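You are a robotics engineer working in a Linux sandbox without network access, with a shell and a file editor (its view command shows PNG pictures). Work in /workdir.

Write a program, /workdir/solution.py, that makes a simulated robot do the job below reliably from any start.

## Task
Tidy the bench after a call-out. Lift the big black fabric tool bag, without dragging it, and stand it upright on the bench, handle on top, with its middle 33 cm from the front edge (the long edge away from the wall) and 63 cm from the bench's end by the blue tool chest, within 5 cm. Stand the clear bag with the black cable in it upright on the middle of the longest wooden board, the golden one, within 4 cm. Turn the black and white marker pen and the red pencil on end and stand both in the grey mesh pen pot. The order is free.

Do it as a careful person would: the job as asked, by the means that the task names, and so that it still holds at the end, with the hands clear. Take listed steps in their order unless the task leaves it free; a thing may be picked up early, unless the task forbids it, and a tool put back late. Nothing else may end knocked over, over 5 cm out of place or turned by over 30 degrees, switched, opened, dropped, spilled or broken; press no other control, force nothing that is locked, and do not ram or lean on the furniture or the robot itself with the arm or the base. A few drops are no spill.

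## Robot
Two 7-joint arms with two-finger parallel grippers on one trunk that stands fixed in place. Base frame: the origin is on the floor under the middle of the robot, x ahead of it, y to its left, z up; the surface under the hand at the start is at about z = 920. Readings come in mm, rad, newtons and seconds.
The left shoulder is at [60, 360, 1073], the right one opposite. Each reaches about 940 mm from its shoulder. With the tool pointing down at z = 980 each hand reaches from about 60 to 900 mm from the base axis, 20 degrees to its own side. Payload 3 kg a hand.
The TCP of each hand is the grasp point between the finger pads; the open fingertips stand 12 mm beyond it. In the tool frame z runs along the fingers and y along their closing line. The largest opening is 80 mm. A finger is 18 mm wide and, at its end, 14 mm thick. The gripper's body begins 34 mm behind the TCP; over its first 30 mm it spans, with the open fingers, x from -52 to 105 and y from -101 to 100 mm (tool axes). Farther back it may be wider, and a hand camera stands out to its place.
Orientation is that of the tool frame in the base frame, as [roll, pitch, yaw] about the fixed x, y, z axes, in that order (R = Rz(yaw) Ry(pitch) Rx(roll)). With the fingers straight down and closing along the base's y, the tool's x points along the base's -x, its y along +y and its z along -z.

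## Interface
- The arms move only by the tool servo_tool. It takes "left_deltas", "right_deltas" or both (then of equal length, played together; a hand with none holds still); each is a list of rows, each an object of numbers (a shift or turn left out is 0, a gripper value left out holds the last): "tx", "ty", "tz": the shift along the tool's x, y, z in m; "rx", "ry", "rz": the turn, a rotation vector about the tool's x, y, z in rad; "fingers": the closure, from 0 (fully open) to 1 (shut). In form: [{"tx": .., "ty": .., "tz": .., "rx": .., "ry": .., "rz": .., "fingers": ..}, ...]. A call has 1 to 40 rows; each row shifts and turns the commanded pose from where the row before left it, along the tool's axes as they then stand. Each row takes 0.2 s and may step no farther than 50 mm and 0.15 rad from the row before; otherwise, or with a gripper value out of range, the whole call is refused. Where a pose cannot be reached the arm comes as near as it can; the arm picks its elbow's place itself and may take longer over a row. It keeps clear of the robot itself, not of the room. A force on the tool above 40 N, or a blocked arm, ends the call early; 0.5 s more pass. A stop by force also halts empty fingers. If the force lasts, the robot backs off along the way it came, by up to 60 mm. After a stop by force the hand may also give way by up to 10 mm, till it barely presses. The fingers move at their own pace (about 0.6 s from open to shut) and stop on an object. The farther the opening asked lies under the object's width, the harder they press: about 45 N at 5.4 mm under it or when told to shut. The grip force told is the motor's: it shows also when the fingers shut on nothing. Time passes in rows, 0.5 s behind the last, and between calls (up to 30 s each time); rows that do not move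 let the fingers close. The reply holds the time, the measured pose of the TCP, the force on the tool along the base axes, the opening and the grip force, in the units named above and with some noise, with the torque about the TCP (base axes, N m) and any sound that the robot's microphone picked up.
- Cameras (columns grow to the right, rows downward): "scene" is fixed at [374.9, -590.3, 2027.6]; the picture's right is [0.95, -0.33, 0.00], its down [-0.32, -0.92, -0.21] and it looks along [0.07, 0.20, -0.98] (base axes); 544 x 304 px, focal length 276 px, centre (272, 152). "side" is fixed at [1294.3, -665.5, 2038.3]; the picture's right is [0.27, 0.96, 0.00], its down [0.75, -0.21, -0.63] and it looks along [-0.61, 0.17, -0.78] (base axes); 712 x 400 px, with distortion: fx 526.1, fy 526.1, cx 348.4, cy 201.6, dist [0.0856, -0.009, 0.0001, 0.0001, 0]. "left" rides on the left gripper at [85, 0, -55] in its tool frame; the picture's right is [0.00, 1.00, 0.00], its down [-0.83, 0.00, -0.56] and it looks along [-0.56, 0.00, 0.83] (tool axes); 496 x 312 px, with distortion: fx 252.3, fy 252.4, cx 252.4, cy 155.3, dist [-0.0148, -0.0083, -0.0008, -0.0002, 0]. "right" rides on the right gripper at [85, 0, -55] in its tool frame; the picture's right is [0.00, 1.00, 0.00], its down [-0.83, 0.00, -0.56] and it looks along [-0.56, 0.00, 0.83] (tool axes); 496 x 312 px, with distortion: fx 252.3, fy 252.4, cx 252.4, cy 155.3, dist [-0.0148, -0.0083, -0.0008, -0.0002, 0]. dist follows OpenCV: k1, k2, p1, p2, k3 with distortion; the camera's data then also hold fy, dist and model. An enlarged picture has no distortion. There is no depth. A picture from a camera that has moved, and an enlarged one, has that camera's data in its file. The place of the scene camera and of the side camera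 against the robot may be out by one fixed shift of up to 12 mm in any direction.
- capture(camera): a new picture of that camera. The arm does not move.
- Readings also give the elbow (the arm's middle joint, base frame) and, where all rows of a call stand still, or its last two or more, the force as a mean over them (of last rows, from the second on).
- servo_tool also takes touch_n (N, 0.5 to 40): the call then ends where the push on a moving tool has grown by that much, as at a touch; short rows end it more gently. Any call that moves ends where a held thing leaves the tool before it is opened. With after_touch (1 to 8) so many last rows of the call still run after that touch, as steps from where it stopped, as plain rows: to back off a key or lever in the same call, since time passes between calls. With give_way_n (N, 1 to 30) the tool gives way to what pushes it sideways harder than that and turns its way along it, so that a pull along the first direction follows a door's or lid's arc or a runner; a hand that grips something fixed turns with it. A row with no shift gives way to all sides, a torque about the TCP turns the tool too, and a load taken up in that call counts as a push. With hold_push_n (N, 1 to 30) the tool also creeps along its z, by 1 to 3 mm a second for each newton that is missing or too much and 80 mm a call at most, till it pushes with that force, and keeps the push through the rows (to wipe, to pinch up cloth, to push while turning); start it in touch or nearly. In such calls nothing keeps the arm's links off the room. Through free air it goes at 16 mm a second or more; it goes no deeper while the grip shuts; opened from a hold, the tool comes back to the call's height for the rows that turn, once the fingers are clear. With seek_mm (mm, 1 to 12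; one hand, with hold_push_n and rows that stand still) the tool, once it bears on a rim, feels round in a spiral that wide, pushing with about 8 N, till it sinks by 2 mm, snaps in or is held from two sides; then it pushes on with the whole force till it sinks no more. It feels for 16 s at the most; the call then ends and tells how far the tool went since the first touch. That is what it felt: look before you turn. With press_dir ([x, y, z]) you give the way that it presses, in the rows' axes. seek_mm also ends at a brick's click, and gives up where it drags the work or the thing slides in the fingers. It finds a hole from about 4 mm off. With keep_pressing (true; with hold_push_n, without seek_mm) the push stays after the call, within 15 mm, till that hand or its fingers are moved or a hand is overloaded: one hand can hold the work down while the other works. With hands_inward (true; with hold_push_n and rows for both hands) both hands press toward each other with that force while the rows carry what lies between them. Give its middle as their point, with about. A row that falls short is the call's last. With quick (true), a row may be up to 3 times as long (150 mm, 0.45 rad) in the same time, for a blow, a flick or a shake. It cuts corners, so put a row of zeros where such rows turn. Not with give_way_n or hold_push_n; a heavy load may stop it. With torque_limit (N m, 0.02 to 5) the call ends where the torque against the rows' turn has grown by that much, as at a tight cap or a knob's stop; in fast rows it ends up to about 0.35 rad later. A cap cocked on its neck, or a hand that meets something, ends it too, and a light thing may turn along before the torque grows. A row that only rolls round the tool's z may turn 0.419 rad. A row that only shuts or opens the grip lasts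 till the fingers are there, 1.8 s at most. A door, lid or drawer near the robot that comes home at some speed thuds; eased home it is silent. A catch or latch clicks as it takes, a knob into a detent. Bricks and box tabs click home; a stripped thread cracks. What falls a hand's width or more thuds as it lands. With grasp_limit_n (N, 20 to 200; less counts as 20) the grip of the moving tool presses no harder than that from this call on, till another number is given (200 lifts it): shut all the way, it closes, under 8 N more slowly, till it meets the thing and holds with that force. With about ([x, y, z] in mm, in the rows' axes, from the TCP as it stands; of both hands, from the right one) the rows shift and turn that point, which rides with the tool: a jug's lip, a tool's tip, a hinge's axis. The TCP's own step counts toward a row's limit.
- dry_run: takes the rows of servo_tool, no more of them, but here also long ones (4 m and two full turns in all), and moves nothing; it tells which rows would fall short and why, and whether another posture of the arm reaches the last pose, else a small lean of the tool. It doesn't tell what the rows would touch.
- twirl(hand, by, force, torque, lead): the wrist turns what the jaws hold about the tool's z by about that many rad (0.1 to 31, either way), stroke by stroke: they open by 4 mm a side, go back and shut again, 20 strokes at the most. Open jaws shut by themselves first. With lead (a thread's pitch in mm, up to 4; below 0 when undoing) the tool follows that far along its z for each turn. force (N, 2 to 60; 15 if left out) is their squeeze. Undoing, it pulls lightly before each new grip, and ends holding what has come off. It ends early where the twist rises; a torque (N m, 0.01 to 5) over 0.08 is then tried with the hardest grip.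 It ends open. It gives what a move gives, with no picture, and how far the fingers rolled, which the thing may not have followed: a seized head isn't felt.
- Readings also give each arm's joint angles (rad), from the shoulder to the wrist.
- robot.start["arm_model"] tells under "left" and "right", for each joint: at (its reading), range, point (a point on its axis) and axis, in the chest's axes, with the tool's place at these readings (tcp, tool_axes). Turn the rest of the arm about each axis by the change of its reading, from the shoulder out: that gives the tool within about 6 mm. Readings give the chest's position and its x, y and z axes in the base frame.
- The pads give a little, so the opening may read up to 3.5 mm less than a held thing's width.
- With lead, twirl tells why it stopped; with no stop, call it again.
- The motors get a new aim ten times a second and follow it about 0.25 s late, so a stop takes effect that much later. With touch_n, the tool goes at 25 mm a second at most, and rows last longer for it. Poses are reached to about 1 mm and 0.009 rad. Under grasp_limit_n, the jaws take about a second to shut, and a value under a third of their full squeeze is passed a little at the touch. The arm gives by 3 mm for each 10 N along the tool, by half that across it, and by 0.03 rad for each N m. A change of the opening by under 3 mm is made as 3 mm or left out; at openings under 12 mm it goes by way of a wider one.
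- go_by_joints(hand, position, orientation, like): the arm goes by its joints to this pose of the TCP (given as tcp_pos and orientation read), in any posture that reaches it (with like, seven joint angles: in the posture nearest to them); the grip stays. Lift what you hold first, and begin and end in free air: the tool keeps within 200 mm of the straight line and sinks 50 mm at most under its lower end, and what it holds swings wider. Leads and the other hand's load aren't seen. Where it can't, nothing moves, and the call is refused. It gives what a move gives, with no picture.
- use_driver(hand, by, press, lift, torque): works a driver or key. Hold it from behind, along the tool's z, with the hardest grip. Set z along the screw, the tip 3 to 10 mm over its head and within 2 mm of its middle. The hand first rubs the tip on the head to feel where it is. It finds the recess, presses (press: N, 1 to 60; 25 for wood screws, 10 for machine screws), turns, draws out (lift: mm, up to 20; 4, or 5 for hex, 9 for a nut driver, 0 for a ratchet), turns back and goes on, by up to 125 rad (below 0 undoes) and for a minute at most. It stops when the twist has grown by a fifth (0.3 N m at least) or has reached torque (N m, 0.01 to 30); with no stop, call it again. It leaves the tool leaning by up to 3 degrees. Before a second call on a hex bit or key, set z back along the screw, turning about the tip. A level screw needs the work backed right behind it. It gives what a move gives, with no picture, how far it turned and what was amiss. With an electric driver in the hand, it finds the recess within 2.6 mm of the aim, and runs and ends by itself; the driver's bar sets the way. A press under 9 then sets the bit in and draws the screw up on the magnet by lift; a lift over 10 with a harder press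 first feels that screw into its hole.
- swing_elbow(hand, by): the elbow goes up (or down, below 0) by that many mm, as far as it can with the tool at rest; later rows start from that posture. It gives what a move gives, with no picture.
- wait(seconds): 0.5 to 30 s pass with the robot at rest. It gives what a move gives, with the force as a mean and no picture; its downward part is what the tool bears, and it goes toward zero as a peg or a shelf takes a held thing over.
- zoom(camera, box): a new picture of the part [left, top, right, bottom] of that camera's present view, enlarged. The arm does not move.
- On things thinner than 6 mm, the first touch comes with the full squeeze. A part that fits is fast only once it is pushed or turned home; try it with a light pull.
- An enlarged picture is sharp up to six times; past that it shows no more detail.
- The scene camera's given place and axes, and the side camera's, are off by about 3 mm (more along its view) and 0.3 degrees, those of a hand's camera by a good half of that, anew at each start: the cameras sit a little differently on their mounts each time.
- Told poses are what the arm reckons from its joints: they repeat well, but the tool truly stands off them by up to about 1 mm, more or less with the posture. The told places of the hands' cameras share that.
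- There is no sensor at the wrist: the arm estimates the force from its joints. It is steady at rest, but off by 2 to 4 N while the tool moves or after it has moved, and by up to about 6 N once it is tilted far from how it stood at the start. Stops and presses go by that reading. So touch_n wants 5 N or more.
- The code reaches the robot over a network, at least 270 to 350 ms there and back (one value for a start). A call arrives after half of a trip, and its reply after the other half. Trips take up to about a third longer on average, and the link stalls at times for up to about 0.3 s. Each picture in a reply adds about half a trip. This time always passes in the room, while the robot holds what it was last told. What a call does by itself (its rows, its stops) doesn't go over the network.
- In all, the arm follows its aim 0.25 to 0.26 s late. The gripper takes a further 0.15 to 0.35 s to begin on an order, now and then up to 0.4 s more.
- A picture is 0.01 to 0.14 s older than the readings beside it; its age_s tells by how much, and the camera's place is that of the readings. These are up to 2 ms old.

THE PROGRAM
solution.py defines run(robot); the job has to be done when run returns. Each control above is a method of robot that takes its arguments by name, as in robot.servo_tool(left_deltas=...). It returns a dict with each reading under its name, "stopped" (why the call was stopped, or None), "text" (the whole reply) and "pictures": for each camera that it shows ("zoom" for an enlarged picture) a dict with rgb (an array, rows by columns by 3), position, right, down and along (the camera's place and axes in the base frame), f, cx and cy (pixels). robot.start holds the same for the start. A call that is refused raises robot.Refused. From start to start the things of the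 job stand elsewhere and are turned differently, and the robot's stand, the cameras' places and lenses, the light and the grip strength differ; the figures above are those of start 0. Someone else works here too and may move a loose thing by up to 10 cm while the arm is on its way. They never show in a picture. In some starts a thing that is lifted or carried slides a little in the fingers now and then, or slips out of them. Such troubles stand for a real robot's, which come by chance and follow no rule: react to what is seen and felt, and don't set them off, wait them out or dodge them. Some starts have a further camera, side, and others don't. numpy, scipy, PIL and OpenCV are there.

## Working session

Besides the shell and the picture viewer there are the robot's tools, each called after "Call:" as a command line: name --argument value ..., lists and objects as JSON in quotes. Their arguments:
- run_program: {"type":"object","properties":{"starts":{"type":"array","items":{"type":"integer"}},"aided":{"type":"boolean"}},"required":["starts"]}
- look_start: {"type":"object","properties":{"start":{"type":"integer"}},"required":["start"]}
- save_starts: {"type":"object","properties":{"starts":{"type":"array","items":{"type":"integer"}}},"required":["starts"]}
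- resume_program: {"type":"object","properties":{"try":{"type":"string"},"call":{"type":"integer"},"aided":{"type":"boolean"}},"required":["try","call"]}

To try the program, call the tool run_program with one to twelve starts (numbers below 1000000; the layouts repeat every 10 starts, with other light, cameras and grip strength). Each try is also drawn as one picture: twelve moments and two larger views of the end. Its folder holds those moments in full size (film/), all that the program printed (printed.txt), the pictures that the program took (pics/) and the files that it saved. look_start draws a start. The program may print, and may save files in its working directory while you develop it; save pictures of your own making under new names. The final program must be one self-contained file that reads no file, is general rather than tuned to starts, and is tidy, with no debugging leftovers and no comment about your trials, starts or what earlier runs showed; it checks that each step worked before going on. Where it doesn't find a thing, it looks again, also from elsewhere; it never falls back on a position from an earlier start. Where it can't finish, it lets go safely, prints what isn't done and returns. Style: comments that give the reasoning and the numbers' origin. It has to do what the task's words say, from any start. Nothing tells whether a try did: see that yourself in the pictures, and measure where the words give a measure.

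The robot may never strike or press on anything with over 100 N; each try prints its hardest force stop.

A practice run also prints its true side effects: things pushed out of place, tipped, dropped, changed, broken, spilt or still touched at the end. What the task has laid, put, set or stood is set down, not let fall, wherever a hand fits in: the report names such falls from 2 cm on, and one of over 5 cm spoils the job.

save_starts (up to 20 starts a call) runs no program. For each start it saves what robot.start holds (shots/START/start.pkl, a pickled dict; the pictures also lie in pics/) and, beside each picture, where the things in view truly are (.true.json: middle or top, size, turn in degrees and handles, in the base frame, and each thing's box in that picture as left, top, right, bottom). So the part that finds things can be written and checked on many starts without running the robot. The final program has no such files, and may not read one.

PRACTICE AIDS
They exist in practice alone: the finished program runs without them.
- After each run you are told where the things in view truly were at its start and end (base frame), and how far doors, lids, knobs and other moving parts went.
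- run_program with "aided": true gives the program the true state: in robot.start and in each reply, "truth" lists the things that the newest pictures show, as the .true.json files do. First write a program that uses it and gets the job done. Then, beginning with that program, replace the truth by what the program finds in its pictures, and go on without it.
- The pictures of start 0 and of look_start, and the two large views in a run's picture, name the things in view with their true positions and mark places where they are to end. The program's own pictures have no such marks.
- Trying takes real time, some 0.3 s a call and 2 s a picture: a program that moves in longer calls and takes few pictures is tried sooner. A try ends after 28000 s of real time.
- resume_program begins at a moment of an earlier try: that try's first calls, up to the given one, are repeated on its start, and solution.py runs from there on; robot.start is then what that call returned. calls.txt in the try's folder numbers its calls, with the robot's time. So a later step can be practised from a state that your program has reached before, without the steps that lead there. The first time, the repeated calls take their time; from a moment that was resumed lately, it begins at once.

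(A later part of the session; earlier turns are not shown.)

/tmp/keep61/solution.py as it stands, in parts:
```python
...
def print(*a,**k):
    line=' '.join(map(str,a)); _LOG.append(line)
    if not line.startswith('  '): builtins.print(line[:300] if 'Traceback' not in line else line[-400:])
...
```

Call:
run_program --starts '[100,101,102,103,104,105,106,107,108,109]' --aided false

```text
start 100: the program ran to its end; ended at 499 s after 243 calls; force stops 0; side effects: none; picture: runs/038_start100/film.png
truly, at the start (base frame, mm): packed tool bag middle [466.0, -315.0, 1042.0], turned -93.0 degrees; bench wing top top [670.0, -170.0, 920.0], turned -90.0 degrees; bagged cable middle [534.0, -598.0, 1020.0], turned -64.0 degrees; oak sign board middle [740.0, -480.0, 929.0], turned -90.0 degrees; marker pen middle [249.0, -724.0, 929.0], turned 84.0 degrees; pen pot middle [493.0, -765.0, 969.0], turned -50.0 degrees; pencil middle [267.0, -497.0, 924.0], turned -64.0 degrees; bench brush middle [635.0, 90.0, 959.0], turned -88.0 degrees; sponge middle [525.0, 65.0, 936.0]; rubber stamp middle [500.0, 175.0, 959.0], turned -78.0 degrees; spare collet middle [660.0, -730.0, 929.0], turned -90.0 degrees; straight router bit middle [740.0, -725.0, 955.0], turned -90.0 degrees
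truly, at the end (base frame, mm): packed tool bag middle [493.0, -184.0, 1042.0], turned -90.0 degrees; bench wing top top [670.0, -170.0, 920.0], turned -90.0 degrees; bagged cable middle [741.0, -480.0, 1038.0], turned -104.0 degrees; oak sign board middle [740.0, -480.0, 929.0], turned -90.0 degrees; marker pen middle [496.0, -783.0, 990.0], turned 107.0 degrees; pen pot middle [493.0, -765.0, 969.0], turned -49.0 degrees; pencil middle [506.0, -776.0, 996.0], turned -56.0 degrees
truly, parts that move: spray bottle trigger turns from 0 (shut) to 20 (open) degrees: -0 at the start, -0 to -0 on the way, -0 at the end; letter c key slides from 0 (shut) to 2 (open) mm: -0 at the start, -0 to -0 on the way, -0 at the end
Trouble: it has slipped out of the fingers
All is done.

start 101: the program ran to its end; ended at 518 s after 229 calls; force stops 0; side effects: none; picture: runs/038_start101/film.png
truly, at the start (base frame, mm): packed tool bag middle [496.0, 348.0, 1042.0], turned -93.0 degrees; bench wing top top [720.0, 480.0, 920.0], turned -90.0 degrees; bagged cable middle [621.0, 71.0, 1020.0], turned -178.0 degrees; oak sign board middle [790.0, 170.0, 929.0], turned -90.0 degrees; marker pen middle [405.0, -65.0, 929.0], turned -10.0 degrees; pen pot middle [443.0, 98.0, 969.0], turned -4.0 degrees; pencil middle [301.0, 418.0, 924.0], turned 72.0 degrees; sponge middle [575.0, 715.0, 936.0]
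truly, at the end (base frame, mm): packed tool bag middle [551.0, 463.0, 1042.0], turned -90.0 degrees; bench wing top top [720.0, 480.0, 920.0], turned -90.0 degrees; bagged cable middle [792.0, 168.0, 1038.0], turned -178.0 degrees; oak sign board middle [790.0, 170.0, 929.0], turned -90.0 degrees; marker pen middle [457.0, 105.0, 990.0], turned 20.0 degrees; pen pot middle [443.0, 98.0, 969.0], turned -4.0 degrees; pencil middle [461.0, 94.0, 996.0], turned -161.0 degrees
truly, parts that move: spray bottle trigger turns from 0 (shut) to 20 (open) degrees: -0 at the start, -0 to -0 on the way, -0 at the end
All is done.

start 102: the program ran to its end; ended at 552 s after 258 calls; force stops 0; side effects: none; picture: runs/038_start102/film.png
truly, at the start (base frame, mm): packed tool bag middle [489.0, 489.0, 1042.0], turned -45.0 degrees; bench wing top top [523.0, 778.0, 920.0], turned -45.0 degrees; bagged cable middle [615.0, 311.0, 1020.0], turned -82.0 degrees; oak sign board middle [792.0, 608.0, 929.0], turned -45.0 degrees; marker pen middle [526.0, 173.0, 929.0], turned -61.0 degrees; pen pot middle [694.0, 157.0, 969.0], turned 106.0 degrees; pencil middle [394.0, 294.0, 924.0], turned -82.0 degrees
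truly, at the end (base frame, mm): packed tool bag middle [408.0, 644.0, 1042.0], turned -45.0 degrees; bench wing top top [523.0, 778.0, 920.0], turned -45.0 degrees; bagged cable middle [790.0, 610.0, 1038.0], turned -3.0 degrees; oak sign board middle [792.0, 608.0, 929.0], turned -45.0 degrees; marker pen middle [710.0, 161.0, 990.0], turned -157.0 degrees; pen pot middle [694.0, 157.0, 969.0], turned 106.0 degrees; pencil middle [704.0, 171.0, 996.0], turned 39.0 degrees
truly, parts that move: spray bottle trigger turns from 0 (shut) to 20 (open) degrees: -0 at the start, -0 to -0 on the way, -0 at the end
Trouble: the marker is no longer where it was seen
All is done.

start 103: the program ran to its end; ended at 625 s after 284 calls; force stops 0; side effects: none; picture: runs/038_start103/film.png
truly, at the start (base frame, mm): packed tool bag middle [633.0, 506.0, 1042.0], turned 179.0 degrees; bench wing top top [820.0, 680.0, 920.0], turned -90.0 degrees; bagged cable middle [700.0, 294.0, 1020.0], turned 179.0 degrees; oak sign board middle [890.0, 370.0, 929.0], turned -90.0 degrees; marker pen middle [379.0, 126.0, 929.0], turned -143.0 degrees; pen pot middle [503.0, 193.0, 969.0], turned -90.0 degrees; pencil middle [365.0, 440.0, 924.0], turned 67.0 degrees
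truly, at the end (base frame, mm): packed tool bag middle [649.0, 665.0, 1042.0], turned -180.0 degrees; bench wing top top [820.0, 680.0, 920.0], turned -90.0 degrees; bagged cable middle [892.0, 370.0, 1038.0], turned 178.0 degrees; oak sign board middle [890.0, 370.0, 929.0], turned -90.0 degrees; marker pen middle [503.0, 176.0, 990.0], turned -94.0 degrees; pen pot middle [503.0, 193.0, 969.0], turned -90.0 degrees; pencil middle [509.0, 208.0, 995.0], turned -133.0 degrees
truly, parts that move: spray bottle trigger turns from 0 (shut) to 20 (open) degrees: -0 at the start, -0 to -0 on the way, -0 at the end
Trouble: it has slipped out of the fingers
All is done.

start 104: the program ran to its end; ended at 612 s after 277 calls; force stops 0; side effects: none; picture: runs/038_start104/film.png
truly, at the start (base frame, mm): packed tool bag middle [626.0, 311.0, 1042.0], turned -86.0 degrees; bench wing top top [820.0, 480.0, 920.0], turned -90.0 degrees; bagged cable middle [549.0, -110.0, 1020.0], turned -3.0 degrees; oak sign board middle [806.0, 55.0, 929.0], turned -6.0 degrees; marker pen middle [386.0, -67.0, 929.0], turned -78.0 degrees; pen pot middle [456.0, 67.0, 969.0], turned -107.0 degrees; pencil middle [390.0, 238.0, 924.0], turned -124.0 degrees
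truly, at the end (base frame, mm): packed tool bag middle [650.0, 463.0, 1042.0], turned -89.0 degrees; bench wing top top [820.0, 480.0, 920.0], turned -90.0 degrees; bagged cable middle [806.0, 56.0, 1038.0], turned -23.0 degrees; oak sign board middle [806.0, 55.0, 929.0], turned -6.0 degrees; marker pen middle [471.0, 71.0, 989.0], turned 9.0 degrees; pen pot middle [456.0, 67.0, 969.0], turned -107.0 degrees; pencil middle [474.0, 57.0, 997.0], turned -165.0 degrees
truly, parts that move: spray bottle trigger turns from 0 (shut) to 20 (open) degrees: -0 at the start, -0 to -0 on the way, -0 at the end
Trouble: it has slipped out of the fingers
All is done.

start 105: the program ran to its end; ended at 552 s after 258 calls; force stops 0; side effects: none; picture: runs/038_start105/film.png
truly, at the start (base frame, mm): packed tool bag middle [541.0, 50.0, 1042.0], turned -90.0 degrees; bench wing top top [770.0, 230.0, 920.0], turned -90.0 degrees; bagged cable middle [631.0, -308.0, 1020.0], turned 2.0 degrees; oak sign board middle [840.0, -80.0, 929.0], turned -90.0 degrees; marker pen middle [358.0, -84.0, 929.0], turned 67.0 degrees; pen pot middle [526.0, -169.0, 969.0], turned 142.0 degrees; pencil middle [371.0, 242.0, 924.0], turned 179.0 degrees; sponge middle [625.0, 465.0, 936.0]; bench brush middle [735.0, 490.0, 959.0], turned -88.0 degrees
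truly, at the end (base frame, mm): packed tool bag middle [597.0, 217.0, 1042.0], turned -90.0 degrees; bench wing top top [770.0, 230.0, 920.0], turned -90.0 degrees; bagged cable middle [843.0, -79.0, 1038.0], turned -138.0 degrees; oak sign board middle [840.0, -80.0, 929.0], turned -90.0 degrees; marker pen middle [533.0, -184.0, 990.0], turned 110.0 degrees; pen pot middle [526.0, -169.0, 969.0], turned 142.0 degrees; pencil middle [520.0, -150.0, 997.0], turned 143.0 degrees
truly, parts that move: spray bottle trigger turns from 0 (shut) to 20 (open) degrees: -0 at the start, -0 to -0 on the way, -0 at the end
All is done.

start 106: the program ran to its end; ended at 583 s after 259 calls; force stops 0; side effects: none; picture: runs/038_start106/film.png
truly, at the start (base frame, mm): packed tool bag middle [502.0, 155.0, 1042.0], turned -94.0 degrees; bench wing top top [720.0, 380.0, 920.0], turned -90.0 degrees; bagged cable middle [597.0, -109.0, 1020.0], turned -104.0 degrees; oak sign board middle [834.0, 100.0, 929.0], turned -85.0 degrees; marker pen middle [283.0, -219.0, 929.0], turned -22.0 degrees; pen pot middle [358.0, -103.0, 969.0], turned 146.0 degrees; pencil middle [307.0, 189.0, 924.0], turned 70.0 degrees; maple plaque middle [790.0, 380.0, 929.0], turned -90.0 degrees; spare collet middle [710.0, -180.0, 929.0], turned -90.0 degrees; bench brush middle [685.0, 640.0, 959.0], turned -88.0 degrees
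truly, at the end (base frame, mm): packed tool bag middle [545.0, 366.0, 1042.0], turned -90.0 degrees; bench wing top top [720.0, 380.0, 920.0], turned -90.0 degrees; bagged cable middle [834.0, 99.0, 1038.0], turned -44.0 degrees; oak sign board middle [834.0, 100.0, 929.0], turned -85.0 degrees; marker pen middle [370.0, -115.0, 990.0], turned -43.0 degrees; pen pot middle [358.0, -103.0, 969.0], turned 146.0 degrees; pencil middle [377.0, -102.0, 997.0], turned 142.0 degrees
truly, parts that move: spray bottle trigger turns from 0 (shut) to 20 (open) degrees: -0 at the start, -0 to -0 on the way, -0 at the end
Trouble: the marker is no longer where it was seen
All is done.

start 107: the program ran to its end; ended at 550 s after 259 calls; force stops 0; side effects: none; picture: runs/038_start107/film.png
truly, at the start (base frame, mm): packed tool bag middle [513.0, -290.0, 1042.0], turned -86.0 degrees; bench wing top top [670.0, -70.0, 920.0], turned -90.0 degrees; bagged cable middle [570.0, -584.0, 1020.0], turned -161.0 degrees; oak sign board middle [740.0, -380.0, 929.0], turned -90.0 degrees; marker pen middle [234.0, -655.0, 929.0], turned 7.0 degrees; pen pot middle [224.0, -559.0, 969.0], turned 155.0 degrees; pencil middle [308.0, -414.0, 924.0], turned -121.0 degrees; bench brush middle [635.0, 190.0, 959.0], turned -88.0 degrees; sponge middle [525.0, 165.0, 936.0]
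truly, at the end (base frame, mm): packed tool bag middle [497.0, -83.0, 1042.0], turned -89.0 degrees; bench wing top top [670.0, -70.0, 920.0], turned -90.0 degrees; bagged cable middle [739.0, -371.0, 1038.0], turned -78.0 degrees; oak sign board middle [740.0, -380.0, 929.0], turned -90.0 degrees; marker pen middle [228.0, -545.0, 990.0], turned 78.0 degrees; pen pot middle [224.0, -559.0, 969.0], turned 155.0 degrees; pencil middle [238.0, -548.0, 996.0], turned -108.0 degrees
Trouble: it has slipped out of the fingers
Trouble: no way to handle the pencil was found
All is done.

start 108: the program ran to its end; ended at 705 s after 336 calls; force stops 1, the hardest at 40 N; side effects: none; picture: runs/038_start108/film.png
truly, at the start (base frame, mm): packed tool bag middle [647.0, 163.0, 1042.0], turned -94.0 degrees; bench wing top top [820.0, 280.0, 920.0], turned -90.0 degrees; bagged cable middle [595.0, -313.0, 1020.0], turned -129.0 degrees; oak sign board middle [890.0, -30.0, 929.0], turned -90.0 degrees; marker pen middle [406.0, -163.0, 929.0], turned 166.0 degrees; pen pot middle [583.0, -57.0, 969.0], turned 43.0 degrees; pencil middle [390.0, 307.0, 924.0], turned -129.0 degrees
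truly, at the end (base frame, mm): packed tool bag middle [651.0, 265.0, 1042.0], turned -90.0 degrees; bench wing top top [820.0, 280.0, 920.0], turned -90.0 degrees; bagged cable middle [892.0, -30.0, 1038.0], turned -149.0 degrees; oak sign board middle [891.0, -30.0, 929.0], turned -90.0 degrees; marker pen middle [592.0, -70.0, 990.0], turned -44.0 degrees; pen pot middle [583.0, -57.0, 969.0], turned 43.0 degrees; pencil middle [587.0, -40.0, 997.0], turned 51.0 degrees
truly, parts that move: spray bottle trigger turns from 0 (shut) to 20 (open) degrees: -0 at the start, -0 to -0 on the way, -0 at the end
Trouble: it has slipped out of the fingers
Trouble: stopped in row 16 (left hand): the force on the tool passed its limit at 40 N (the readings are from after the stop); the commanded pose is now the measured one
Trouble: the bag is no longer where it was seen
Trouble: it has slipped out of the fingers
Trouble: it has slipped out of the fingers
All is done.

start 109: the program ran to its end; ended at 553 s after 259 calls; force stops 0; side effects: none; picture: runs/038_start109/film.png
truly, at the start (base frame, mm): packed tool bag middle [508.0, 127.0, 1042.0], turned 87.0 degrees; bench wing top top [720.0, 280.0, 920.0], turned -90.0 degrees; bagged cable middle [607.0, -282.0, 1020.0], turned 119.0 degrees; oak sign board middle [778.0, -40.0, 929.0], turned -101.0 degrees; marker pen middle [275.0, -254.0, 929.0], turned 134.0 degrees; pen pot middle [414.0, -148.0, 969.0], turned 116.0 degrees; pencil middle [276.0, -6.0, 924.0], turned -58.0 degrees; spare collet middle [710.0, -280.0, 929.0], turned -90.0 degrees; straight router bit middle [790.0, -275.0, 955.0], turned -90.0 degrees; v groove router bit middle [820.0, -275.0, 953.0],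 turned -90.0 degrees; ball nose router bit middle [850.0, -275.0, 952.0], turned -90.0 degrees; cutter block middle [820.0, -275.0, 934.0], turned 0.0 degrees; maple plaque middle [790.0, 280.0, 929.0], turned -90.0 degrees; bench brush middle [685.0, 540.0, 959.0], turned -88.0 degrees; sponge middle [575.0, 515.0, 936.0]
truly, at the end (base frame, mm): packed tool bag middle [551.0, 266.0, 1042.0], turned 90.0 degrees; bench wing top top [720.0, 280.0, 920.0], turned -90.0 degrees; bagged cable middle [778.0, -38.0, 1038.0], turned -161.0 degrees; oak sign board middle [778.0, -40.0, 929.0], turned -101.0 degrees; marker pen middle [427.0, -157.0, 989.0], turned 152.0 degrees; pen pot middle [414.0, -148.0, 969.0], turned 116.0 degrees; pencil middle [401.0, -135.0, 996.0], turned -11.0 degrees
truly, parts that move: letter c key slides from 0 (shut) to 2 (open) mm: -0 at the start, -0 to -0 on the way, -0 at the end; escape key slides from 0 (shut) to 2 (open) mm: -0 at the start, -0 to -0 on the way, -0 at the end; letter f key slides from 0 (shut) to 2 (open) mm: -0 at the start, -0 to -0 on the way, -0 at the end; spray bottle trigger turns from 0 (shut) to 20 (open) degrees: -0 at the start, -0 to -0 on the way, -0 at the end
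All is done.
```

```bash
cd /workdir && cp solution.py final_ctx10.py && python - <<'E'
import numpy as np
R={100:((493,-184),(670,-170),-90,(741,-480),(740,-480),(493,-765),(496,-783),(506,-776)),
101:((551,463),(720,480),-90,(792,168),(790,170),(443,98),(457,105),(461,94)),
102:((408,644),(523,778),-45,(790,610),(792,608),(694,157),(710,161),(704,171)),
103:((649,665),(820,680),-90,(892,370),(890,370),(503,193),(503,176),(509,208)),
104:((650,463),(820,480),-90,(806,56),(806,55),(456,67),(471,71),(474,57)),
105:((597,217),(770,230),-90,(843,-79),(840,-80),(526,-169),(533,-184),(520,-150)),
106:((545,366),(720,380),-90,(834,99),(834,100),(358,-103),(370,-115),(377,-102)),
107:((497,-83),(670,-70),-90,(739,-371),(740,-380),(224,-559),(228,-545),(238,-548)),
108:((651,265),(820,280),-90,(892,-30),(891,-30),(583,-57),(592,-70),(587,-40)),
109:((551,266),(720,280),-90,(778,-38),(778,-40),(414,-148),(427,-157),(401,-135))}
for s,(b,w,yaw,p,bo,pot,m,pe) in R.items():
    a=np.radians(yaw+90); inward=np.array([np.cos(a),np.sin(a)])
    g=np.array(w)-155*inward
    d=lambda a,b: round(float(np.linalg.norm(np.subtract(a,b))))
    print(s,'bag',d(b,g),'pouch',d(p,bo),'marker',d(m,pot),'pencil',d(pe,pot))
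E
ls runs/038_start108; cat runs/038_start108/printed.txt; grep -n -i "stop\|left the tool" runs/038_start108/calls.txt | cut -c1-260 | head -20
```

```text
100 bag 26 pouch 1 marker 18 pencil 17
101 bag 22 pouch 3 marker 16 pencil 18
102 bag 25 pouch 3 marker 16 pencil 17
103 bag 22 pouch 2 marker 17 pencil 16
104 bag 23 pouch 1 marker 16 pencil 21
105 bag 22 pouch 3 marker 17 pencil 20
106 bag 24 pouch 1 marker 17 pencil 19
107 bag 22 pouch 9 marker 15 pencil 18
108 bag 21 pouch 1 marker 16 pencil 17
109 bag 20 pouch 2 marker 16 pencil 18
calls.txt
film
film.png
pics
printed.txt
solution.py
Trouble: it has slipped out of the fingers
Trouble: stopped in row 16 (left hand): the force on the tool passed its limit at 40 N (the readings are from after the stop); the commanded pose is now the measured one
Trouble: the bag is no longer where it was seen
Trouble: it has slipped out of the fingers
Trouble: it has slipped out of the fingers
All is done.
```

View /workdir/runs/038_start108/film.png

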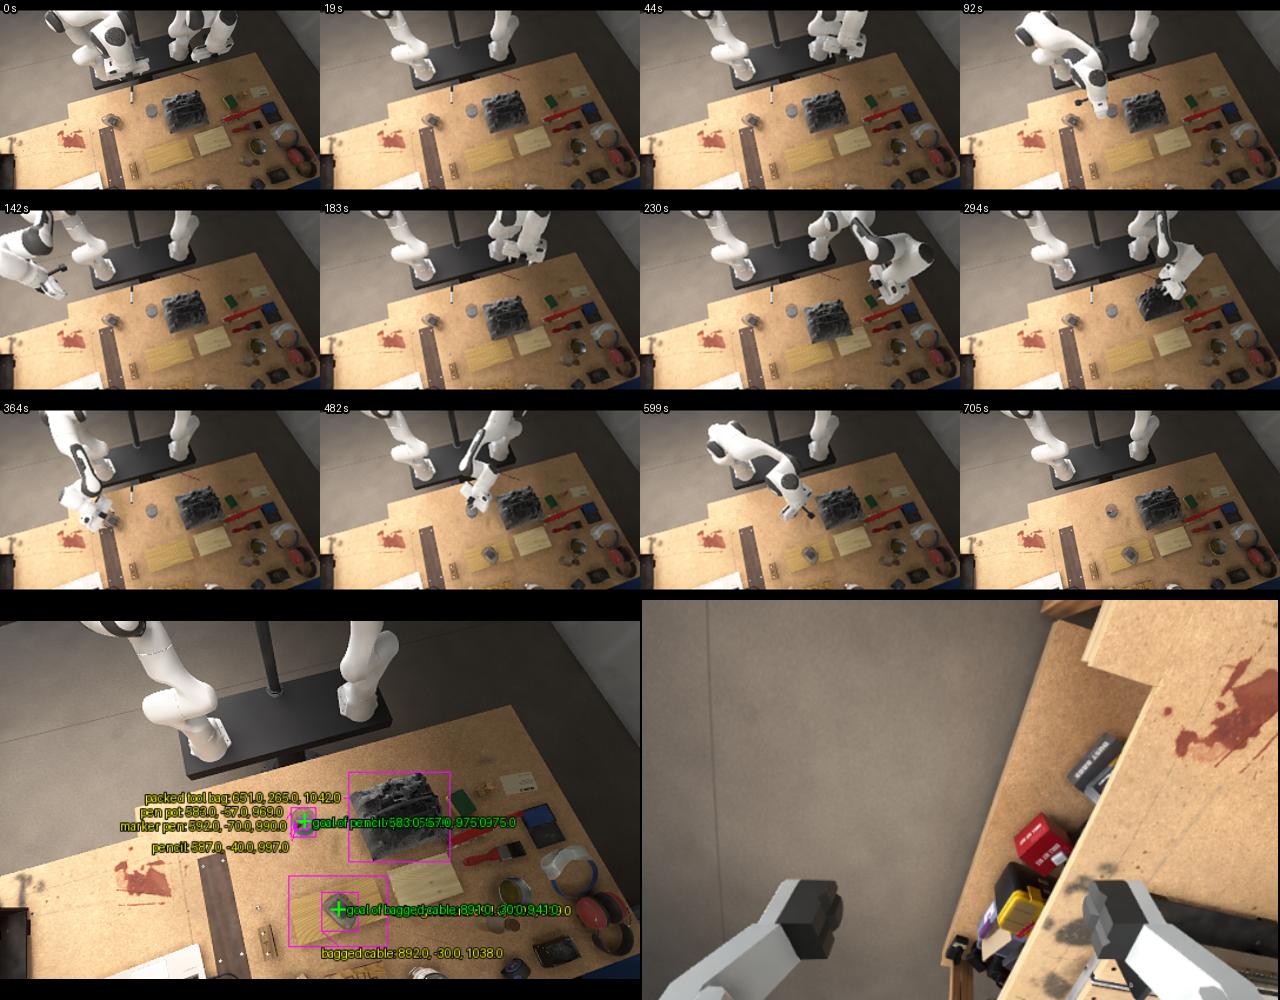

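```bash
cd /workdir && awk 'NR>=52 && NR<=140' runs/038_start108/calls.txt | cut -c1-200; ls runs/038_start108/film; ls runs/038_start108/pics | tr '\n' ' '
```

```text
52 133.0 s capture
53 141.8 s go_by_joints
54 143.6 s go_by_joints
55 146.2 s go_by_joints
56 146.6 s capture
57 154.1 s go_by_joints
58 156.3 s go_by_joints
59 156.7 s dry_run
60 157.7 s servo_tool
61 159.2 s servo_tool
62 159.6 s capture
63 162.7 s servo_tool
64 165.3 s servo_tool
65 167.3 s servo_tool
66 172.2 s servo_tool
67 173.8 s servo_tool
68 176.1 s servo_tool
69 177.5 s servo_tool
70 178.9 s servo_tool
71 180.7 s go_by_joints
72 181.1 s capture
73 183.5 s go_by_joints
74 185.5 s go_by_joints
75 185.8 s capture
76 188.2 s go_by_joints
77 190.2 s go_by_joints
78 190.6 s capture
79 195.6 s go_by_joints
80 196.0 s dry_run
81 197.0 s servo_tool
82 198.5 s servo_tool
83 198.9 s capture
84 202.0 s servo_tool
85 204.7 s servo_tool
86 206.8 s servo_tool
87 210.7 s servo_tool
88 212.4 s servo_tool
89 214.8 s servo_tool
90 216.3 s servo_tool
91 217.8 s servo_tool
92 220.3 s go_by_joints
93 220.6 s capture
94 223.0 s go_by_joints
95 225.0 s go_by_joints
96 225.4 s capture
97 227.9 s go_by_joints
98 230.0 s go_by_joints
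99 230.3 s capture
100 234.5 s go_by_joints
101 234.8 s dry_run
102 235.9 s servo_tool
103 237.3 s servo_tool
104 237.7 s capture
105 239.7 s servo_tool
106 242.2 s go_by_joints
107 242.6 s capture
108 245.1 s go_by_joints
109 247.1 s go_by_joints
110 247.6 s capture
111 250.6 s go_by_joints
112 252.8 s go_by_joints
113 253.2 s capture
114 259.4 s go_by_joints
115 261.5 s go_by_joints
116 264.3 s go_by_joints
117 264.6 s dry_run
118 266.4 s servo_tool
119 267.9 s servo_tool
120 268.2 s capture
121 271.2 s servo_tool
122 273.9 s servo_tool
123 275.3 s servo_tool
124 280.5 s servo_tool
125 281.9 s wait
126 287.9 s servo_tool
127 293.7 s servo_tool
128 295.2 s servo_tool
129 296.7 s servo_tool
130 297.9 s servo_tool
131 299.2 s servo_tool
132 300.4 s servo_tool
133 301.7 s servo_tool
134 302.9 s servo_tool
135 304.2 s servo_tool
136 305.5 s servo_tool
137 306.9 s servo_tool
138 308.4 s servo_tool
139 309.6 s servo_tool
140 310.8 s servo_tool
00_0s.png
01_19s.png
02_44s.png
03_92s.png
04_142s.png
05_183s.png
06_230s.png
07_294s.png
08_364s.png
09_482s.png
10_599s.png
11_705s.png
000_left.json 000_left.png 000_right.json 000_right.png 000_scene.json 000_scene.png 000_side.json 000_side.png 004_scene.json 004_scene.png 005_right.json 005_right.png 006_left.json 006_left.png 007_side.json 007_side.png 009_left.json 009_left.png 012_left.json 012_left.png 016_right.json 016_right.png 018_right.json 018_right.png 023_left.json 023_left.png 026_left.json 026_left.png 030_left.json 030_left.png 033_left.json 033_left.png 040_right.json 040_right.png 043_right.json 043_right.png 048_right.json 048_right.png 051_right.json 051_right.png 054_right.json 054_right.png 057_right.json 057_right.png 063_right.json 063_right.png 067_right.json 067_right.png 072_left.json 072_left.png 079_left.json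 079_left.png 091_left.json 091_left.png 095_left.json 095_left.png 098_left.json 098_left.png 104_left.json 104_left.png 116_left.json 116_left.png 119_left.json 119_left.png 123_left.json 123_left.png 128_left.json 128_left.png 132_left.json 132_left.png 135_left.json 135_left.png 138_right.json 138_right.png 146_left.json 146_left.png 177_left.json 177_left.png 181_left.json 181_left.png 184_left.json 184_left.png 192_right.json 192_right.png 194_right.json 194_right.png 215_right.json 215_right.png 223_right.json 223_right.png 225_right.json 225_right.png 227_right.json 227_right.png 230_right.json 230_right.png 236_right.json 236_right.png 246_left.json 246_left.png 249_left.json 249_left.png 257_left.json 257_left.png 261_left.json 261_left.png 270_left.json 270_left.png 273_left.json 273_left.png 279_right.json 279_right.png 281_right.json 281_right.png 284_right.json 284_right.png 286_right.json 286_right.png 288_right.json 288_right.png 296_right.json 296_right.png 298_right.json 298_right.png 309_right.json 309_right.png 319_right.json 319_right.png 322_right.json 322_right.png 324_right.json 324_right.png 326_right.json 326_right.png 329_right.json 329_right.png 331_right.json 331_right.png 333_right.json 333_right.png 337_right.json 337_right.png 341_right.json 341_right.png 347_left.json 347_left.png 350_left.json 350_left.png 356_left.json 356_left.png 360_left.json 360_left.png 364_left.json 364_left.png 369_right.json 369_right.png 371_right.json 371_right.png 373_right.json 373_right.png 375_right.json 375_right.png 377_right.json 377_right.png 
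```

```bash
cd /workdir && python - <<'E'
from PIL import Image, ImageDraw
n=['079','091','095','098','104','116','119','123','128','132','135','146']
W,H=372,234
im=Image.new('RGB',(W*4,H*3))
for i,k in enumerate(n):
    t=Image.open(f'runs/038_start108/pics/{k}_left.png').convert('RGB').resize((W,H)); ImageDraw.Draw(t).text((4,4),k,fill=(0,255,0)); im.paste(t,(i%4*W,i//4*H))
im.save('v/s108.png')
E
cat > /tmp/diag.py <<'E'
import numpy as np
def run(robot):
    s=robot.start
    print(s['text'][:900])
    for c in ('scene','left'):
        r=robot.capture(camera=c)
        for t in r.get('truth',[]):
            if 'bag' in str(t)[:60]: print(c,t)
E
cat dev/wrap.py | head -80
```

```text
import pickle, time, traceback, builtins
_LOG=[]
def print(*a,**k):
    line=' '.join(map(str,a)); _LOG.append(line)
    if not line.startswith('  '): builtins.print(line[:300] if 'Traceback' not in line else line[-400:])
_NAMES={'packed tool bag':'bag','bagged cable':'pouch','oak sign board':'board','pen pot':'pot','marker pen':'marker','pencil':'pencil'}
class Spy:
    """Dev only: logs truth changes and picture metadata."""
    def __init__(s, robot):
        s.r=robot; s.start=robot.start; s.Refused=robot.Refused; s.T={}; s.n=0; s.tag='start'; s.pics=[]; s.rd=robot.start; s.calls=[]; s.last={}; s.touch=False; s.rel={}
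        s.note(robot.start,'start')
    def note(s, rep, what):
        t=rep.get('truth') or []; t=t['things'] if isinstance(t,dict) else t
        for k in t: s.T[_NAMES.get(k['name'],k['name'])]=k
        if 'left_tcp_pos' in rep: s.rd=rep
        for n,k in s.T.items():
            if 'centre' not in k or n=='pine offcut': continue
            v=np.array(k['centre']); o=s.last.get(n)
            if o is not None and (np.linalg.norm(v-o[0])>4 or abs(k.get('tilt',0)-o[2])>4):
                d=min(np.linalg.norm(np.array(s.rd[h+'_tcp_pos'])-v) for h in HANDS)
                held=any(s.rd[h+'_gripper_force']>5 and s.rd[h+'_width']>2 and np.linalg.norm(np.array(s.rd[h+'_tcp_pos'])-v)<160 for h in HANDS)
                if not held and not (n=='bag' and d<140): print(f"  ~ call {s.n} {what}: {n} moved {np.round(v-o[0])} to {k['centre']} yaw {o[1]}->{k.get('yaw')} tilt {k.get('tilt')} hand dist {d:.0f} t={s.rd['t']}")
            for h in HANDS:
                tcp=np.array(s.rd[h+'_tcp_pos'])
                if 'left_tcp_pos' in rep and n in ('pouch','marker','pencil'):
                    if s.rd[h+'_gripper_force']>5 and s.rd[h+'_width']>2 and np.linalg.norm(tcp-v)<130 and n==('pouch' if s.rd[h+'_width']>40 else 'marker' if s.rd[h+'_width']>12 else 'pencil'):
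                        rel=Rotation.from_euler('xyz',s.rd[h+'_orientation']).inv().apply(v-tcp); o2=s.rel.get((h,n))
                        if o2 is not None and np.linalg.norm(rel-o2)>3.5: print(f"  ~ call {s.n} {n} in hand {o2.round()} -> {rel.round()} w {s.rd[h+'_width']}")
                        if o2 is None or np.linalg.norm(rel-o2)>3.5: s.rel[h,n]=rel
                    else: s.rel.pop((h,n),None)
            s.last[n]=(v,k.get('yaw'),k.get('tilt',0))
        rd={k:v for k,v in s.rd.items() if k not in('pictures','truth','text','arm_model')}
        s.calls.append((s.n,what,rep.get('stopped'),rd,dict(s.T)))
        for c,p in (rep.get('pictures') or {}).items():
            s.pics.append(dict(call=s.n,camera=c,tag=s.tag,meta={k:v for k,v in p.items() if k!='rgb'},png=cv2.imencode('.png',p['rgb'])[1],truth=dict(s.T),readings=rd))
        if rep.get('stopped') and not s.touch: print(f"  ! call {s.n} {what} stopped: {rep['stopped'][:110]}")
        elif rep.get('stopped') and 'held' in rep['stopped']: print(f"  ! call {s.n} {what} stopped: {rep['stopped'][:110]}")
        txt=s.text=rep.get('text','')
        for w in ('thud','sound','click','heard'):
            if w in txt.lower() and what!='start': print(f"  ! call {s.n} text:",[l for l in txt.split('\n') if w in l.lower()]); break
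    def __getattr__(s, name):
        f=getattr(s.r,name)
        def g(**kw):
            s.touch='touch_n' in kw
            try: rep=f(**kw)
            except s.Refused as e: print('  ! refused',name,e,kw if name=='go_by_joints' else ''); raise
            if name=='go_by_joints' and np.abs(np.array(rep[kw['hand']+'_joint angles'])-kw['like']).max()>0.45: print('  ! posture differs',np.round(kw['like'],2),rep[kw['hand']+'_joint angles'])
            s.n+=1; s.note(rep,name+(' '+kw['camera'] if 'camera' in kw else '')); return rep
        return g
_SPY=[]
_run=run
def run(robot):
    spy=Spy(robot); _SPY.append(spy); t0=time.time()
    try: _run(spy)
    except Exception: print(traceback.format_exc())
    finally:
        pickle.dump(dict(pics=spy.pics,calls=spy.calls,start={k:v for k,v in robot.start.items() if k not in('pictures',)}),open('log.pkl','wb'))
        T=spy.T; open('full.txt','w').write('\n'.join(_LOG)+'\n')
        if 'bench wing top' in T:
            b=T['bench wing top']; ex=heading(np.radians(b['yaw']+90)); g=np.array(b['top'])-155*ex
            print('END bag off',round(gap(T['bag']['centre'],g)),'tilt',T['bag']['tilt'],'| pouch off',round(gap(T['pouch']['centre'],T['board']['centre'])),'tilt',T['pouch']['tilt'],T['pouch']['foot_top_z'],
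                  *[f"| {n} off {gap(T[n]['centre'],T['pot']['centre']):.0f} tilt {T[n]['tilt']} z {T[n]['foot_top_z']}" for n in PENS],'| calls',spy.n,'pics',len(spy.pics),'t',spy.rd['t'],'real',round(time.time()-t0))
```

View /workdir/v/s108.png

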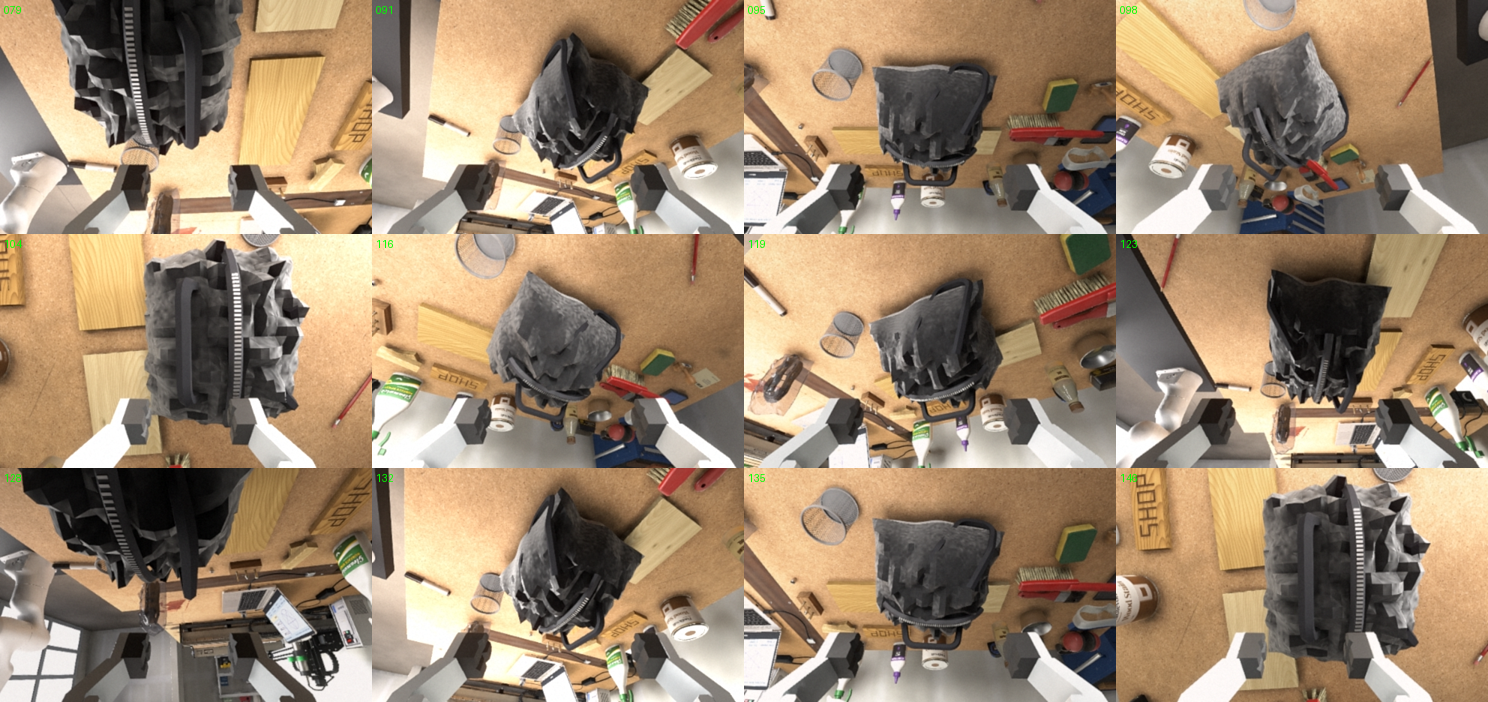

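```bash
cd /workdir && cat > solution.py <<'E'
import numpy as np
def run(robot):
    s=robot.start
    print({k:v for k,v in s.items() if k.startswith('left') or k=='stopped'})
    r=robot.capture(camera='scene')
    t=r.get('truth') or []; t=t['things'] if isinstance(t,dict) else t
    for k in t:
        if any(w in k['name'] for w in ('tool bag','plaque','board')): print({a:b for a,b in k.items() if a!='box'})
E
```

```text
(no output)
```

Call:
resume_program --try "038_start108" --call 78 --aided true

```text
start 108: the program ran to its end; ended at 191 s after 1 calls; force stops 0; side effects: packed tool bag was let fall 3 cm into its place; picture: runs/039_start108/film.png
truly, at the start (base frame, mm): packed tool bag middle [647.0, 163.0, 1042.0], turned -94.0 degrees; bench wing top top [820.0, 280.0, 920.0], turned -90.0 degrees; bagged cable middle [595.0, -313.0, 1020.0], turned -129.0 degrees; oak sign board middle [890.0, -30.0, 929.0], turned -90.0 degrees; marker pen middle [406.0, -163.0, 929.0], turned 166.0 degrees; pen pot middle [583.0, -57.0, 969.0], turned 43.0 degrees; pencil middle [390.0, 307.0, 924.0], turned -129.0 degrees
truly, at the end (base frame, mm): packed tool bag middle [689.0, 158.0, 1042.0], turned -94.0 degrees; bench wing top top [820.0, 280.0, 920.0], turned -90.0 degrees; bagged cable middle [595.0, -313.0, 1020.0], turned -129.0 degrees; oak sign board middle [890.0, -30.0, 929.0], turned -90.0 degrees; marker pen middle [406.0, -163.0, 929.0], turned 166.0 degrees; pen pot middle [583.0, -57.0, 969.0], turned 43.0 degrees; pencil middle [390.0, 307.0, 924.0], turned -129.0 degrees
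{'stopped': None, 'left_tcp_pos': [539.2, -20.6, 1306.3], 'left_orientation': [-3.138, 0.193, -2.094], 'left_force': [0.5, 0.9, -0.2], 'left_wrist_torque': [-0.1, 0.0, 0.04], 'left_width': 79.4, 'left_gripper_force': 0.0, 'left_joint angles': [1.084, 0.326, -0.473, 1.059, -0.047, 1.806, 1.667], 'left_elbow': [173.0, 226.9, 1349.1]}
{'name': 'packed tool bag', 'centre': [689.0, 158.0, 1042.0], 'size': [270.0, 257.0, 245.0], 'yaw': -94.0, 'tilt': 0, 'foot_top_z': [920.0, 1165.0]}
{'name': 'oak sign board', 'centre': [890.0, -30.0, 929.0], 'size': [300.0, 140.0, 18.0], 'yaw': -90.0, 'tilt': 0, 'foot_top_z': [920.0, 938.0]}
```

Call:
resume_program --try "038_start108" --call 86 --aided true

```text
start 108: the program ran to its end; ended at 207 s after 1 calls; force stops 0; side effects: tool bag is still touched; packed tool bag was let fall 3 cm into its place; picture: runs/040_start108/film.png
truly, at the start (base frame, mm): packed tool bag middle [647.0, 163.0, 1042.0], turned -94.0 degrees; bench wing top top [820.0, 280.0, 920.0], turned -90.0 degrees; bagged cable middle [595.0, -313.0, 1020.0], turned -129.0 degrees; oak sign board middle [890.0, -30.0, 929.0], turned -90.0 degrees; marker pen middle [406.0, -163.0, 929.0], turned 166.0 degrees; pen pot middle [583.0, -57.0, 969.0], turned 43.0 degrees; pencil middle [390.0, 307.0, 924.0], turned -129.0 degrees
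truly, at the end (base frame, mm): packed tool bag middle [687.0, 158.0, 1043.0], turned -94.0 degrees; bench wing top top [820.0, 280.0, 920.0], turned -90.0 degrees; bagged cable middle [595.0, -313.0, 1020.0], turned -129.0 degrees; oak sign board middle [890.0, -30.0, 929.0], turned -90.0 degrees; marker pen middle [406.0, -163.0, 929.0], turned 166.0 degrees; pen pot middle [583.0, -57.0, 969.0], turned 43.0 degrees; pencil middle [390.0, 307.0, 924.0], turned -129.0 degrees; maple plaque middle [890.0, 280.0, 929.0], turned -90.0 degrees; bench brush middle [785.0, 540.0, 959.0], turned -88.0 degrees; oil bottle cap middle [1070.0, 420.0, 1083.0], turned -90.0 degrees; sponge middle [675.0, 515.0, 936.0]
{'stopped': None, 'left_tcp_pos': [744.5, 150.9, 1155.8], 'left_orientation': [-3.14, -0.53, -1.648], 'left_force': [8.8, -2.4, 1.4], 'left_mean force': [6.41, -0.59, 1.87], 'left_wrist_torque': [-0.13, -0.03, -0.06], 'left_width': 10.8, 'left_gripper_force': 40.8, 'left_joint angles': [0.593, 0.56, -0.642, 1.222, 0.855, 1.515, 1.442], 'left_elbow': [273.1, 275.9, 1305.0], "left joints allow a turn about the tool's z of": [5.236, -0.698]}
{'name': 'packed tool bag', 'centre': [687.0, 158.0, 1043.0], 'size': [270.0, 257.0, 245.0], 'yaw': -94.0, 'tilt': 0, 'foot_top_z': [920.0, 1166.0]}
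{'name': 'oak sign board', 'centre': [890.0, -30.0, 929.0], 'size': [300.0, 140.0, 18.0], 'yaw': -90.0, 'tilt': 0, 'foot_top_z': [920.0, 938.0]}
{'name': 'maple plaque', 'centre': [890.0, 280.0, 929.0], 'size': [220.0, 140.0, 18.0], 'yaw': -90.0, 'tilt': 0, 'foot_top_z': [920.0, 938.0]}
```

Call:
resume_program --try "038_start108" --call 87 --aided true

```text
start 108: the program ran to its end; ended at 213 s after 1 calls; force stops 0; side effects: tool bag is still touched; picture: runs/041_start108/film.png
truly, at the start (base frame, mm): packed tool bag middle [647.0, 163.0, 1042.0], turned -94.0 degrees; bench wing top top [820.0, 280.0, 920.0], turned -90.0 degrees; bagged cable middle [595.0, -313.0, 1020.0], turned -129.0 degrees; oak sign board middle [890.0, -30.0, 929.0], turned -90.0 degrees; marker pen middle [406.0, -163.0, 929.0], turned 166.0 degrees; pen pot middle [583.0, -57.0, 969.0], turned 43.0 degrees; pencil middle [390.0, 307.0, 924.0], turned -129.0 degrees
truly, at the end (base frame, mm): packed tool bag middle [682.0, 161.0, 1091.0], turned -95.0 degrees; bench wing top top [820.0, 280.0, 920.0], turned -90.0 degrees; bagged cable middle [595.0, -313.0, 1020.0], turned -129.0 degrees; oak sign board middle [890.0, -30.0, 929.0], turned -90.0 degrees; marker pen middle [406.0, -163.0, 929.0], turned 166.0 degrees; pen pot middle [583.0, -57.0, 969.0], turned 43.0 degrees; pencil middle [390.0, 307.0, 924.0], turned -129.0 degrees; maple plaque middle [890.0, 280.0, 929.0], turned -90.0 degrees; bench brush middle [785.0, 540.0, 959.0], turned -88.0 degrees
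{'stopped': None, 'left_tcp_pos': [703.2, 156.3, 1215.6], 'left_orientation': [-2.789, -0.495, -1.834], 'left_force': [0.5, 1.9, -25.1], 'left_wrist_torque': [-0.46, -0.27, -0.12], 'left_width': 10.8, 'left_gripper_force': 40.8, 'left_joint angles': [0.808, 0.192, -0.679, 1.63, 0.703, 1.117, 1.314], 'left_elbow': [183.1, 307.2, 1370.9], "left joints allow a turn about the tool's z of": [4.887, -0.698]}
{'name': 'packed tool bag', 'centre': [682.0, 161.0, 1091.0], 'size': [270.0, 257.0, 245.0], 'yaw': -95.0, 'tilt': 18, 'foot_top_z': [935.0, 1247.0]}
{'name': 'oak sign board', 'centre': [890.0, -30.0, 929.0], 'size': [300.0, 140.0, 18.0], 'yaw': -90.0, 'tilt': 0, 'foot_top_z': [920.0, 938.0]}
{'name': 'maple plaque', 'centre': [890.0, 280.0, 929.0], 'size': [220.0, 140.0, 18.0], 'yaw': -90.0, 'tilt': 0, 'foot_top_z': [920.0, 938.0]}
```

Call:
resume_program --try "038_start108" --call 99 --aided true

```text
start 108: the program ran to its end; ended at 234 s after 1 calls; force stops 0; side effects: packed tool bag was let fall 3 cm into its place; picture: runs/042_start108/film.png
truly, at the start (base frame, mm): packed tool bag middle [647.0, 163.0, 1042.0], turned -94.0 degrees; bench wing top top [820.0, 280.0, 920.0], turned -90.0 degrees; bagged cable middle [595.0, -313.0, 1020.0], turned -129.0 degrees; oak sign board middle [890.0, -30.0, 929.0], turned -90.0 degrees; marker pen middle [406.0, -163.0, 929.0], turned 166.0 degrees; pen pot middle [583.0, -57.0, 969.0], turned 43.0 degrees; pencil middle [390.0, 307.0, 924.0], turned -129.0 degrees
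truly, at the end (base frame, mm): packed tool bag middle [718.0, 151.0, 1052.0], turned -95.0 degrees; bench wing top top [820.0, 280.0, 920.0], turned -90.0 degrees; bagged cable middle [595.0, -313.0, 1020.0], turned -129.0 degrees; oak sign board middle [895.0, -33.0, 929.0], turned -91.0 degrees; marker pen middle [406.0, -163.0, 929.0], turned 166.0 degrees; pen pot middle [583.0, -57.0, 969.0], turned 43.0 degrees; pencil middle [390.0, 307.0, 924.0], turned -129.0 degrees; bench brush middle [785.0, 540.0, 959.0], turned -88.0 degrees; sponge middle [675.0, 515.0, 936.0]; maple plaque middle [894.0, 279.0, 929.0], turned -89.0 degrees; rubber stamp middle [650.0, 625.0, 959.0], turned -78.0 degrees; oil bottle cap middle [1070.0, 420.0, 1083.0], turned -90.0 degrees
{'stopped': None, 'left_tcp_pos': [683.9, 366.4, 1305.7], 'left_orientation': [-3.14, 0.19, 1.569], 'left_force': [-1.2, 0.1, 0.6], 'left_wrist_torque': [-0.13, -0.31, 0.04], 'left_width': 79.7, 'left_gripper_force': 0.0, 'left_joint angles': [0.106, 0.342, -0.265, 1.012, 0.284, 1.819, -1.649], 'left_elbow': [242.0, 361.9, 1344.1]}
{'name': 'packed tool bag', 'centre': [718.0, 151.0, 1052.0], 'size': [270.0, 257.0, 245.0], 'yaw': -95.0, 'tilt': 5, 'foot_top_z': [917.0, 1186.0]}
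{'name': 'oak sign board', 'centre': [895.0, -33.0, 929.0], 'size': [300.0, 140.0, 18.0], 'yaw': -91.0, 'tilt': 0, 'foot_top_z': [920.0, 938.0]}
{'name': 'maple plaque', 'centre': [894.0, 279.0, 929.0], 'size': [220.0, 140.0, 18.0], 'yaw': -89.0, 'tilt': 0, 'foot_top_z': [920.0, 938.0]}
```

```bash
cd /workdir && cp final_ctx10.py solution.py; cat slips.py | head -30; grep -l "bag moved" runs/03*/full.txt | while read f; do echo $f; grep -A1 "bag moved" $f | cut -c1-170 | grep -v "^--"; done | head -70
```

```text
"""slips.py glob : takes, slips, slides, mover"""
import glob,sys,re
for r in sorted(glob.glob('runs/'+sys.argv[1]+'/full.txt')):
    out=[]
    for l in open(r):
        m=re.search(r'take (\w+).*F=([\d.]+)',l)
        if m: out.append(m[1]+('('+m[2][:2]+')' if m[1]=='bag' else '')); continue
        if 'left the tool' in l and '! call' in l: out.append('SLIP'+re.search(r'call (\d+)',l)[1])
        elif 'in hand' in l: out.append('slide')
        elif 'no longer' in l: out.append('MOVED-'+l.split()[2])
        elif 'dry run' in l: out.append('dry')
        elif '~ call' in l and 'pouch moved' in l: out.append('t'+re.search(r'tilt (\d+)',l)[1])
        elif l.startswith('Trouble') and 'slipped' not in l: out.append('['+l[9:40].strip()+']')
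    print(r[5:-9],' '.join(out)[:330])
runs/031_start57/full.txt
  ~ call 64 servo_tool: bag moved [33. -2.  7.] to [547.0, -292.0, 1050.0] yaw -86.0->-85.0 tilt 5 hand dist 169 t=211.6
  ~ call 64 servo_tool: board moved [ 5. -1.  0.] to [745.0, -381.0, 929.0] yaw -90.0->-90.0 tilt 0 hand dist 371 t=211.6
runs/031_start59/full.txt
  ~ call 63 servo_tool: bag moved [-46.   4.   0.] to [462.0, 131.0, 1042.0] yaw 87.0->87.0 tilt 0 hand dist 165 t=217.9
  ! call 63 servo_tool stopped: stopped in row 18 (left hand): the held thing left the tool; the commanded pose is now the measured one
runs/032_start57/full.txt
  ~ call 65 servo_tool: bag moved [ 33.   1. -15.] to [545.0, -290.0, 1050.0] yaw -86.0->-86.0 tilt 5 hand dist 143 t=184.7
Trouble: mimic drop: tilt 5
runs/032_start60/full.txt
  ~ call 62 servo_tool: bag moved [ 51.  -3. -23.] to [521.0, -318.0, 1042.0] yaw -92.0->-92.0 tilt 0 hand dist 154 t=177.1
Trouble: mimic drop: tilt 0
runs/032_start61/full.txt
  ~ call 61 servo_tool: bag moved [ 45.  -4. -47.] to [546.0, 344.0, 1042.0] yaw -94.0->-94.0 tilt 0 hand dist 177 t=174.6
Trouble: mimic drop: tilt 0
runs/032_start62/full.txt
  ~ call 64 servo_tool: bag moved [ 37.  37. -22.] to [528.0, 531.0, 1042.0] yaw -45.0->-45.0 tilt 0 hand dist 154 t=176.8
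Trouble: mimic drop: tilt 0
runs/032_start64/full.txt
  ~ call 61 servo_tool: bag moved [ 48.   2. -48.] to [677.0, 315.0, 1042.0] yaw -87.0->-87.0 tilt 0 hand dist 177 t=186.4
Trouble: mimic drop: tilt 0
runs/032_start65/full.txt
  ~ call 66 servo_tool: bag moved [ 46.  -2. -24.] to [587.0, 49.0, 1042.0] yaw -90.0->-90.0 tilt 0 hand dist 153 t=189.9
Trouble: mimic drop: tilt 0
runs/032_start66/full.txt
  ~ call 69 servo_tool: bag moved [ 47.  -3. -47.] to [550.0, 151.0, 1042.0] yaw -94.0->-94.0 tilt 0 hand dist 177 t=197.5
Trouble: mimic drop: tilt 0
runs/032_start68/full.txt
  ~ call 66 servo_tool: bag moved [ 50.  -1. -25.] to [698.0, 160.0, 1042.0] yaw -92.0->-92.0 tilt 0 hand dist 153 t=193.1
Trouble: mimic drop: tilt 0
runs/036_start61/full.txt
  ~ call 226 servo_tool: bag moved [48.  2.  9.] to [611.0, 348.0, 1051.0] yaw -90.0->-92.0 tilt 5 hand dist 170 t=925.0
  ~ call 226 servo_tool: maple plaque moved [7. 0. 0.] to [797.0, 480.0, 929.0] yaw -90.0->-88.0 tilt 0 hand dist 384 t=925.0
runs/037_start73/full.txt
  ~ call 198 servo_tool: bag moved [  3.  20. -47.] to [636.0, 521.0, 1042.0] yaw 179.0->180.0 tilt 0 hand dist 180 t=448.1
  ! call 198 servo_tool stopped: stopped in row 11 (left hand): the held thing left the tool; the commanded pose is now the measured one
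```

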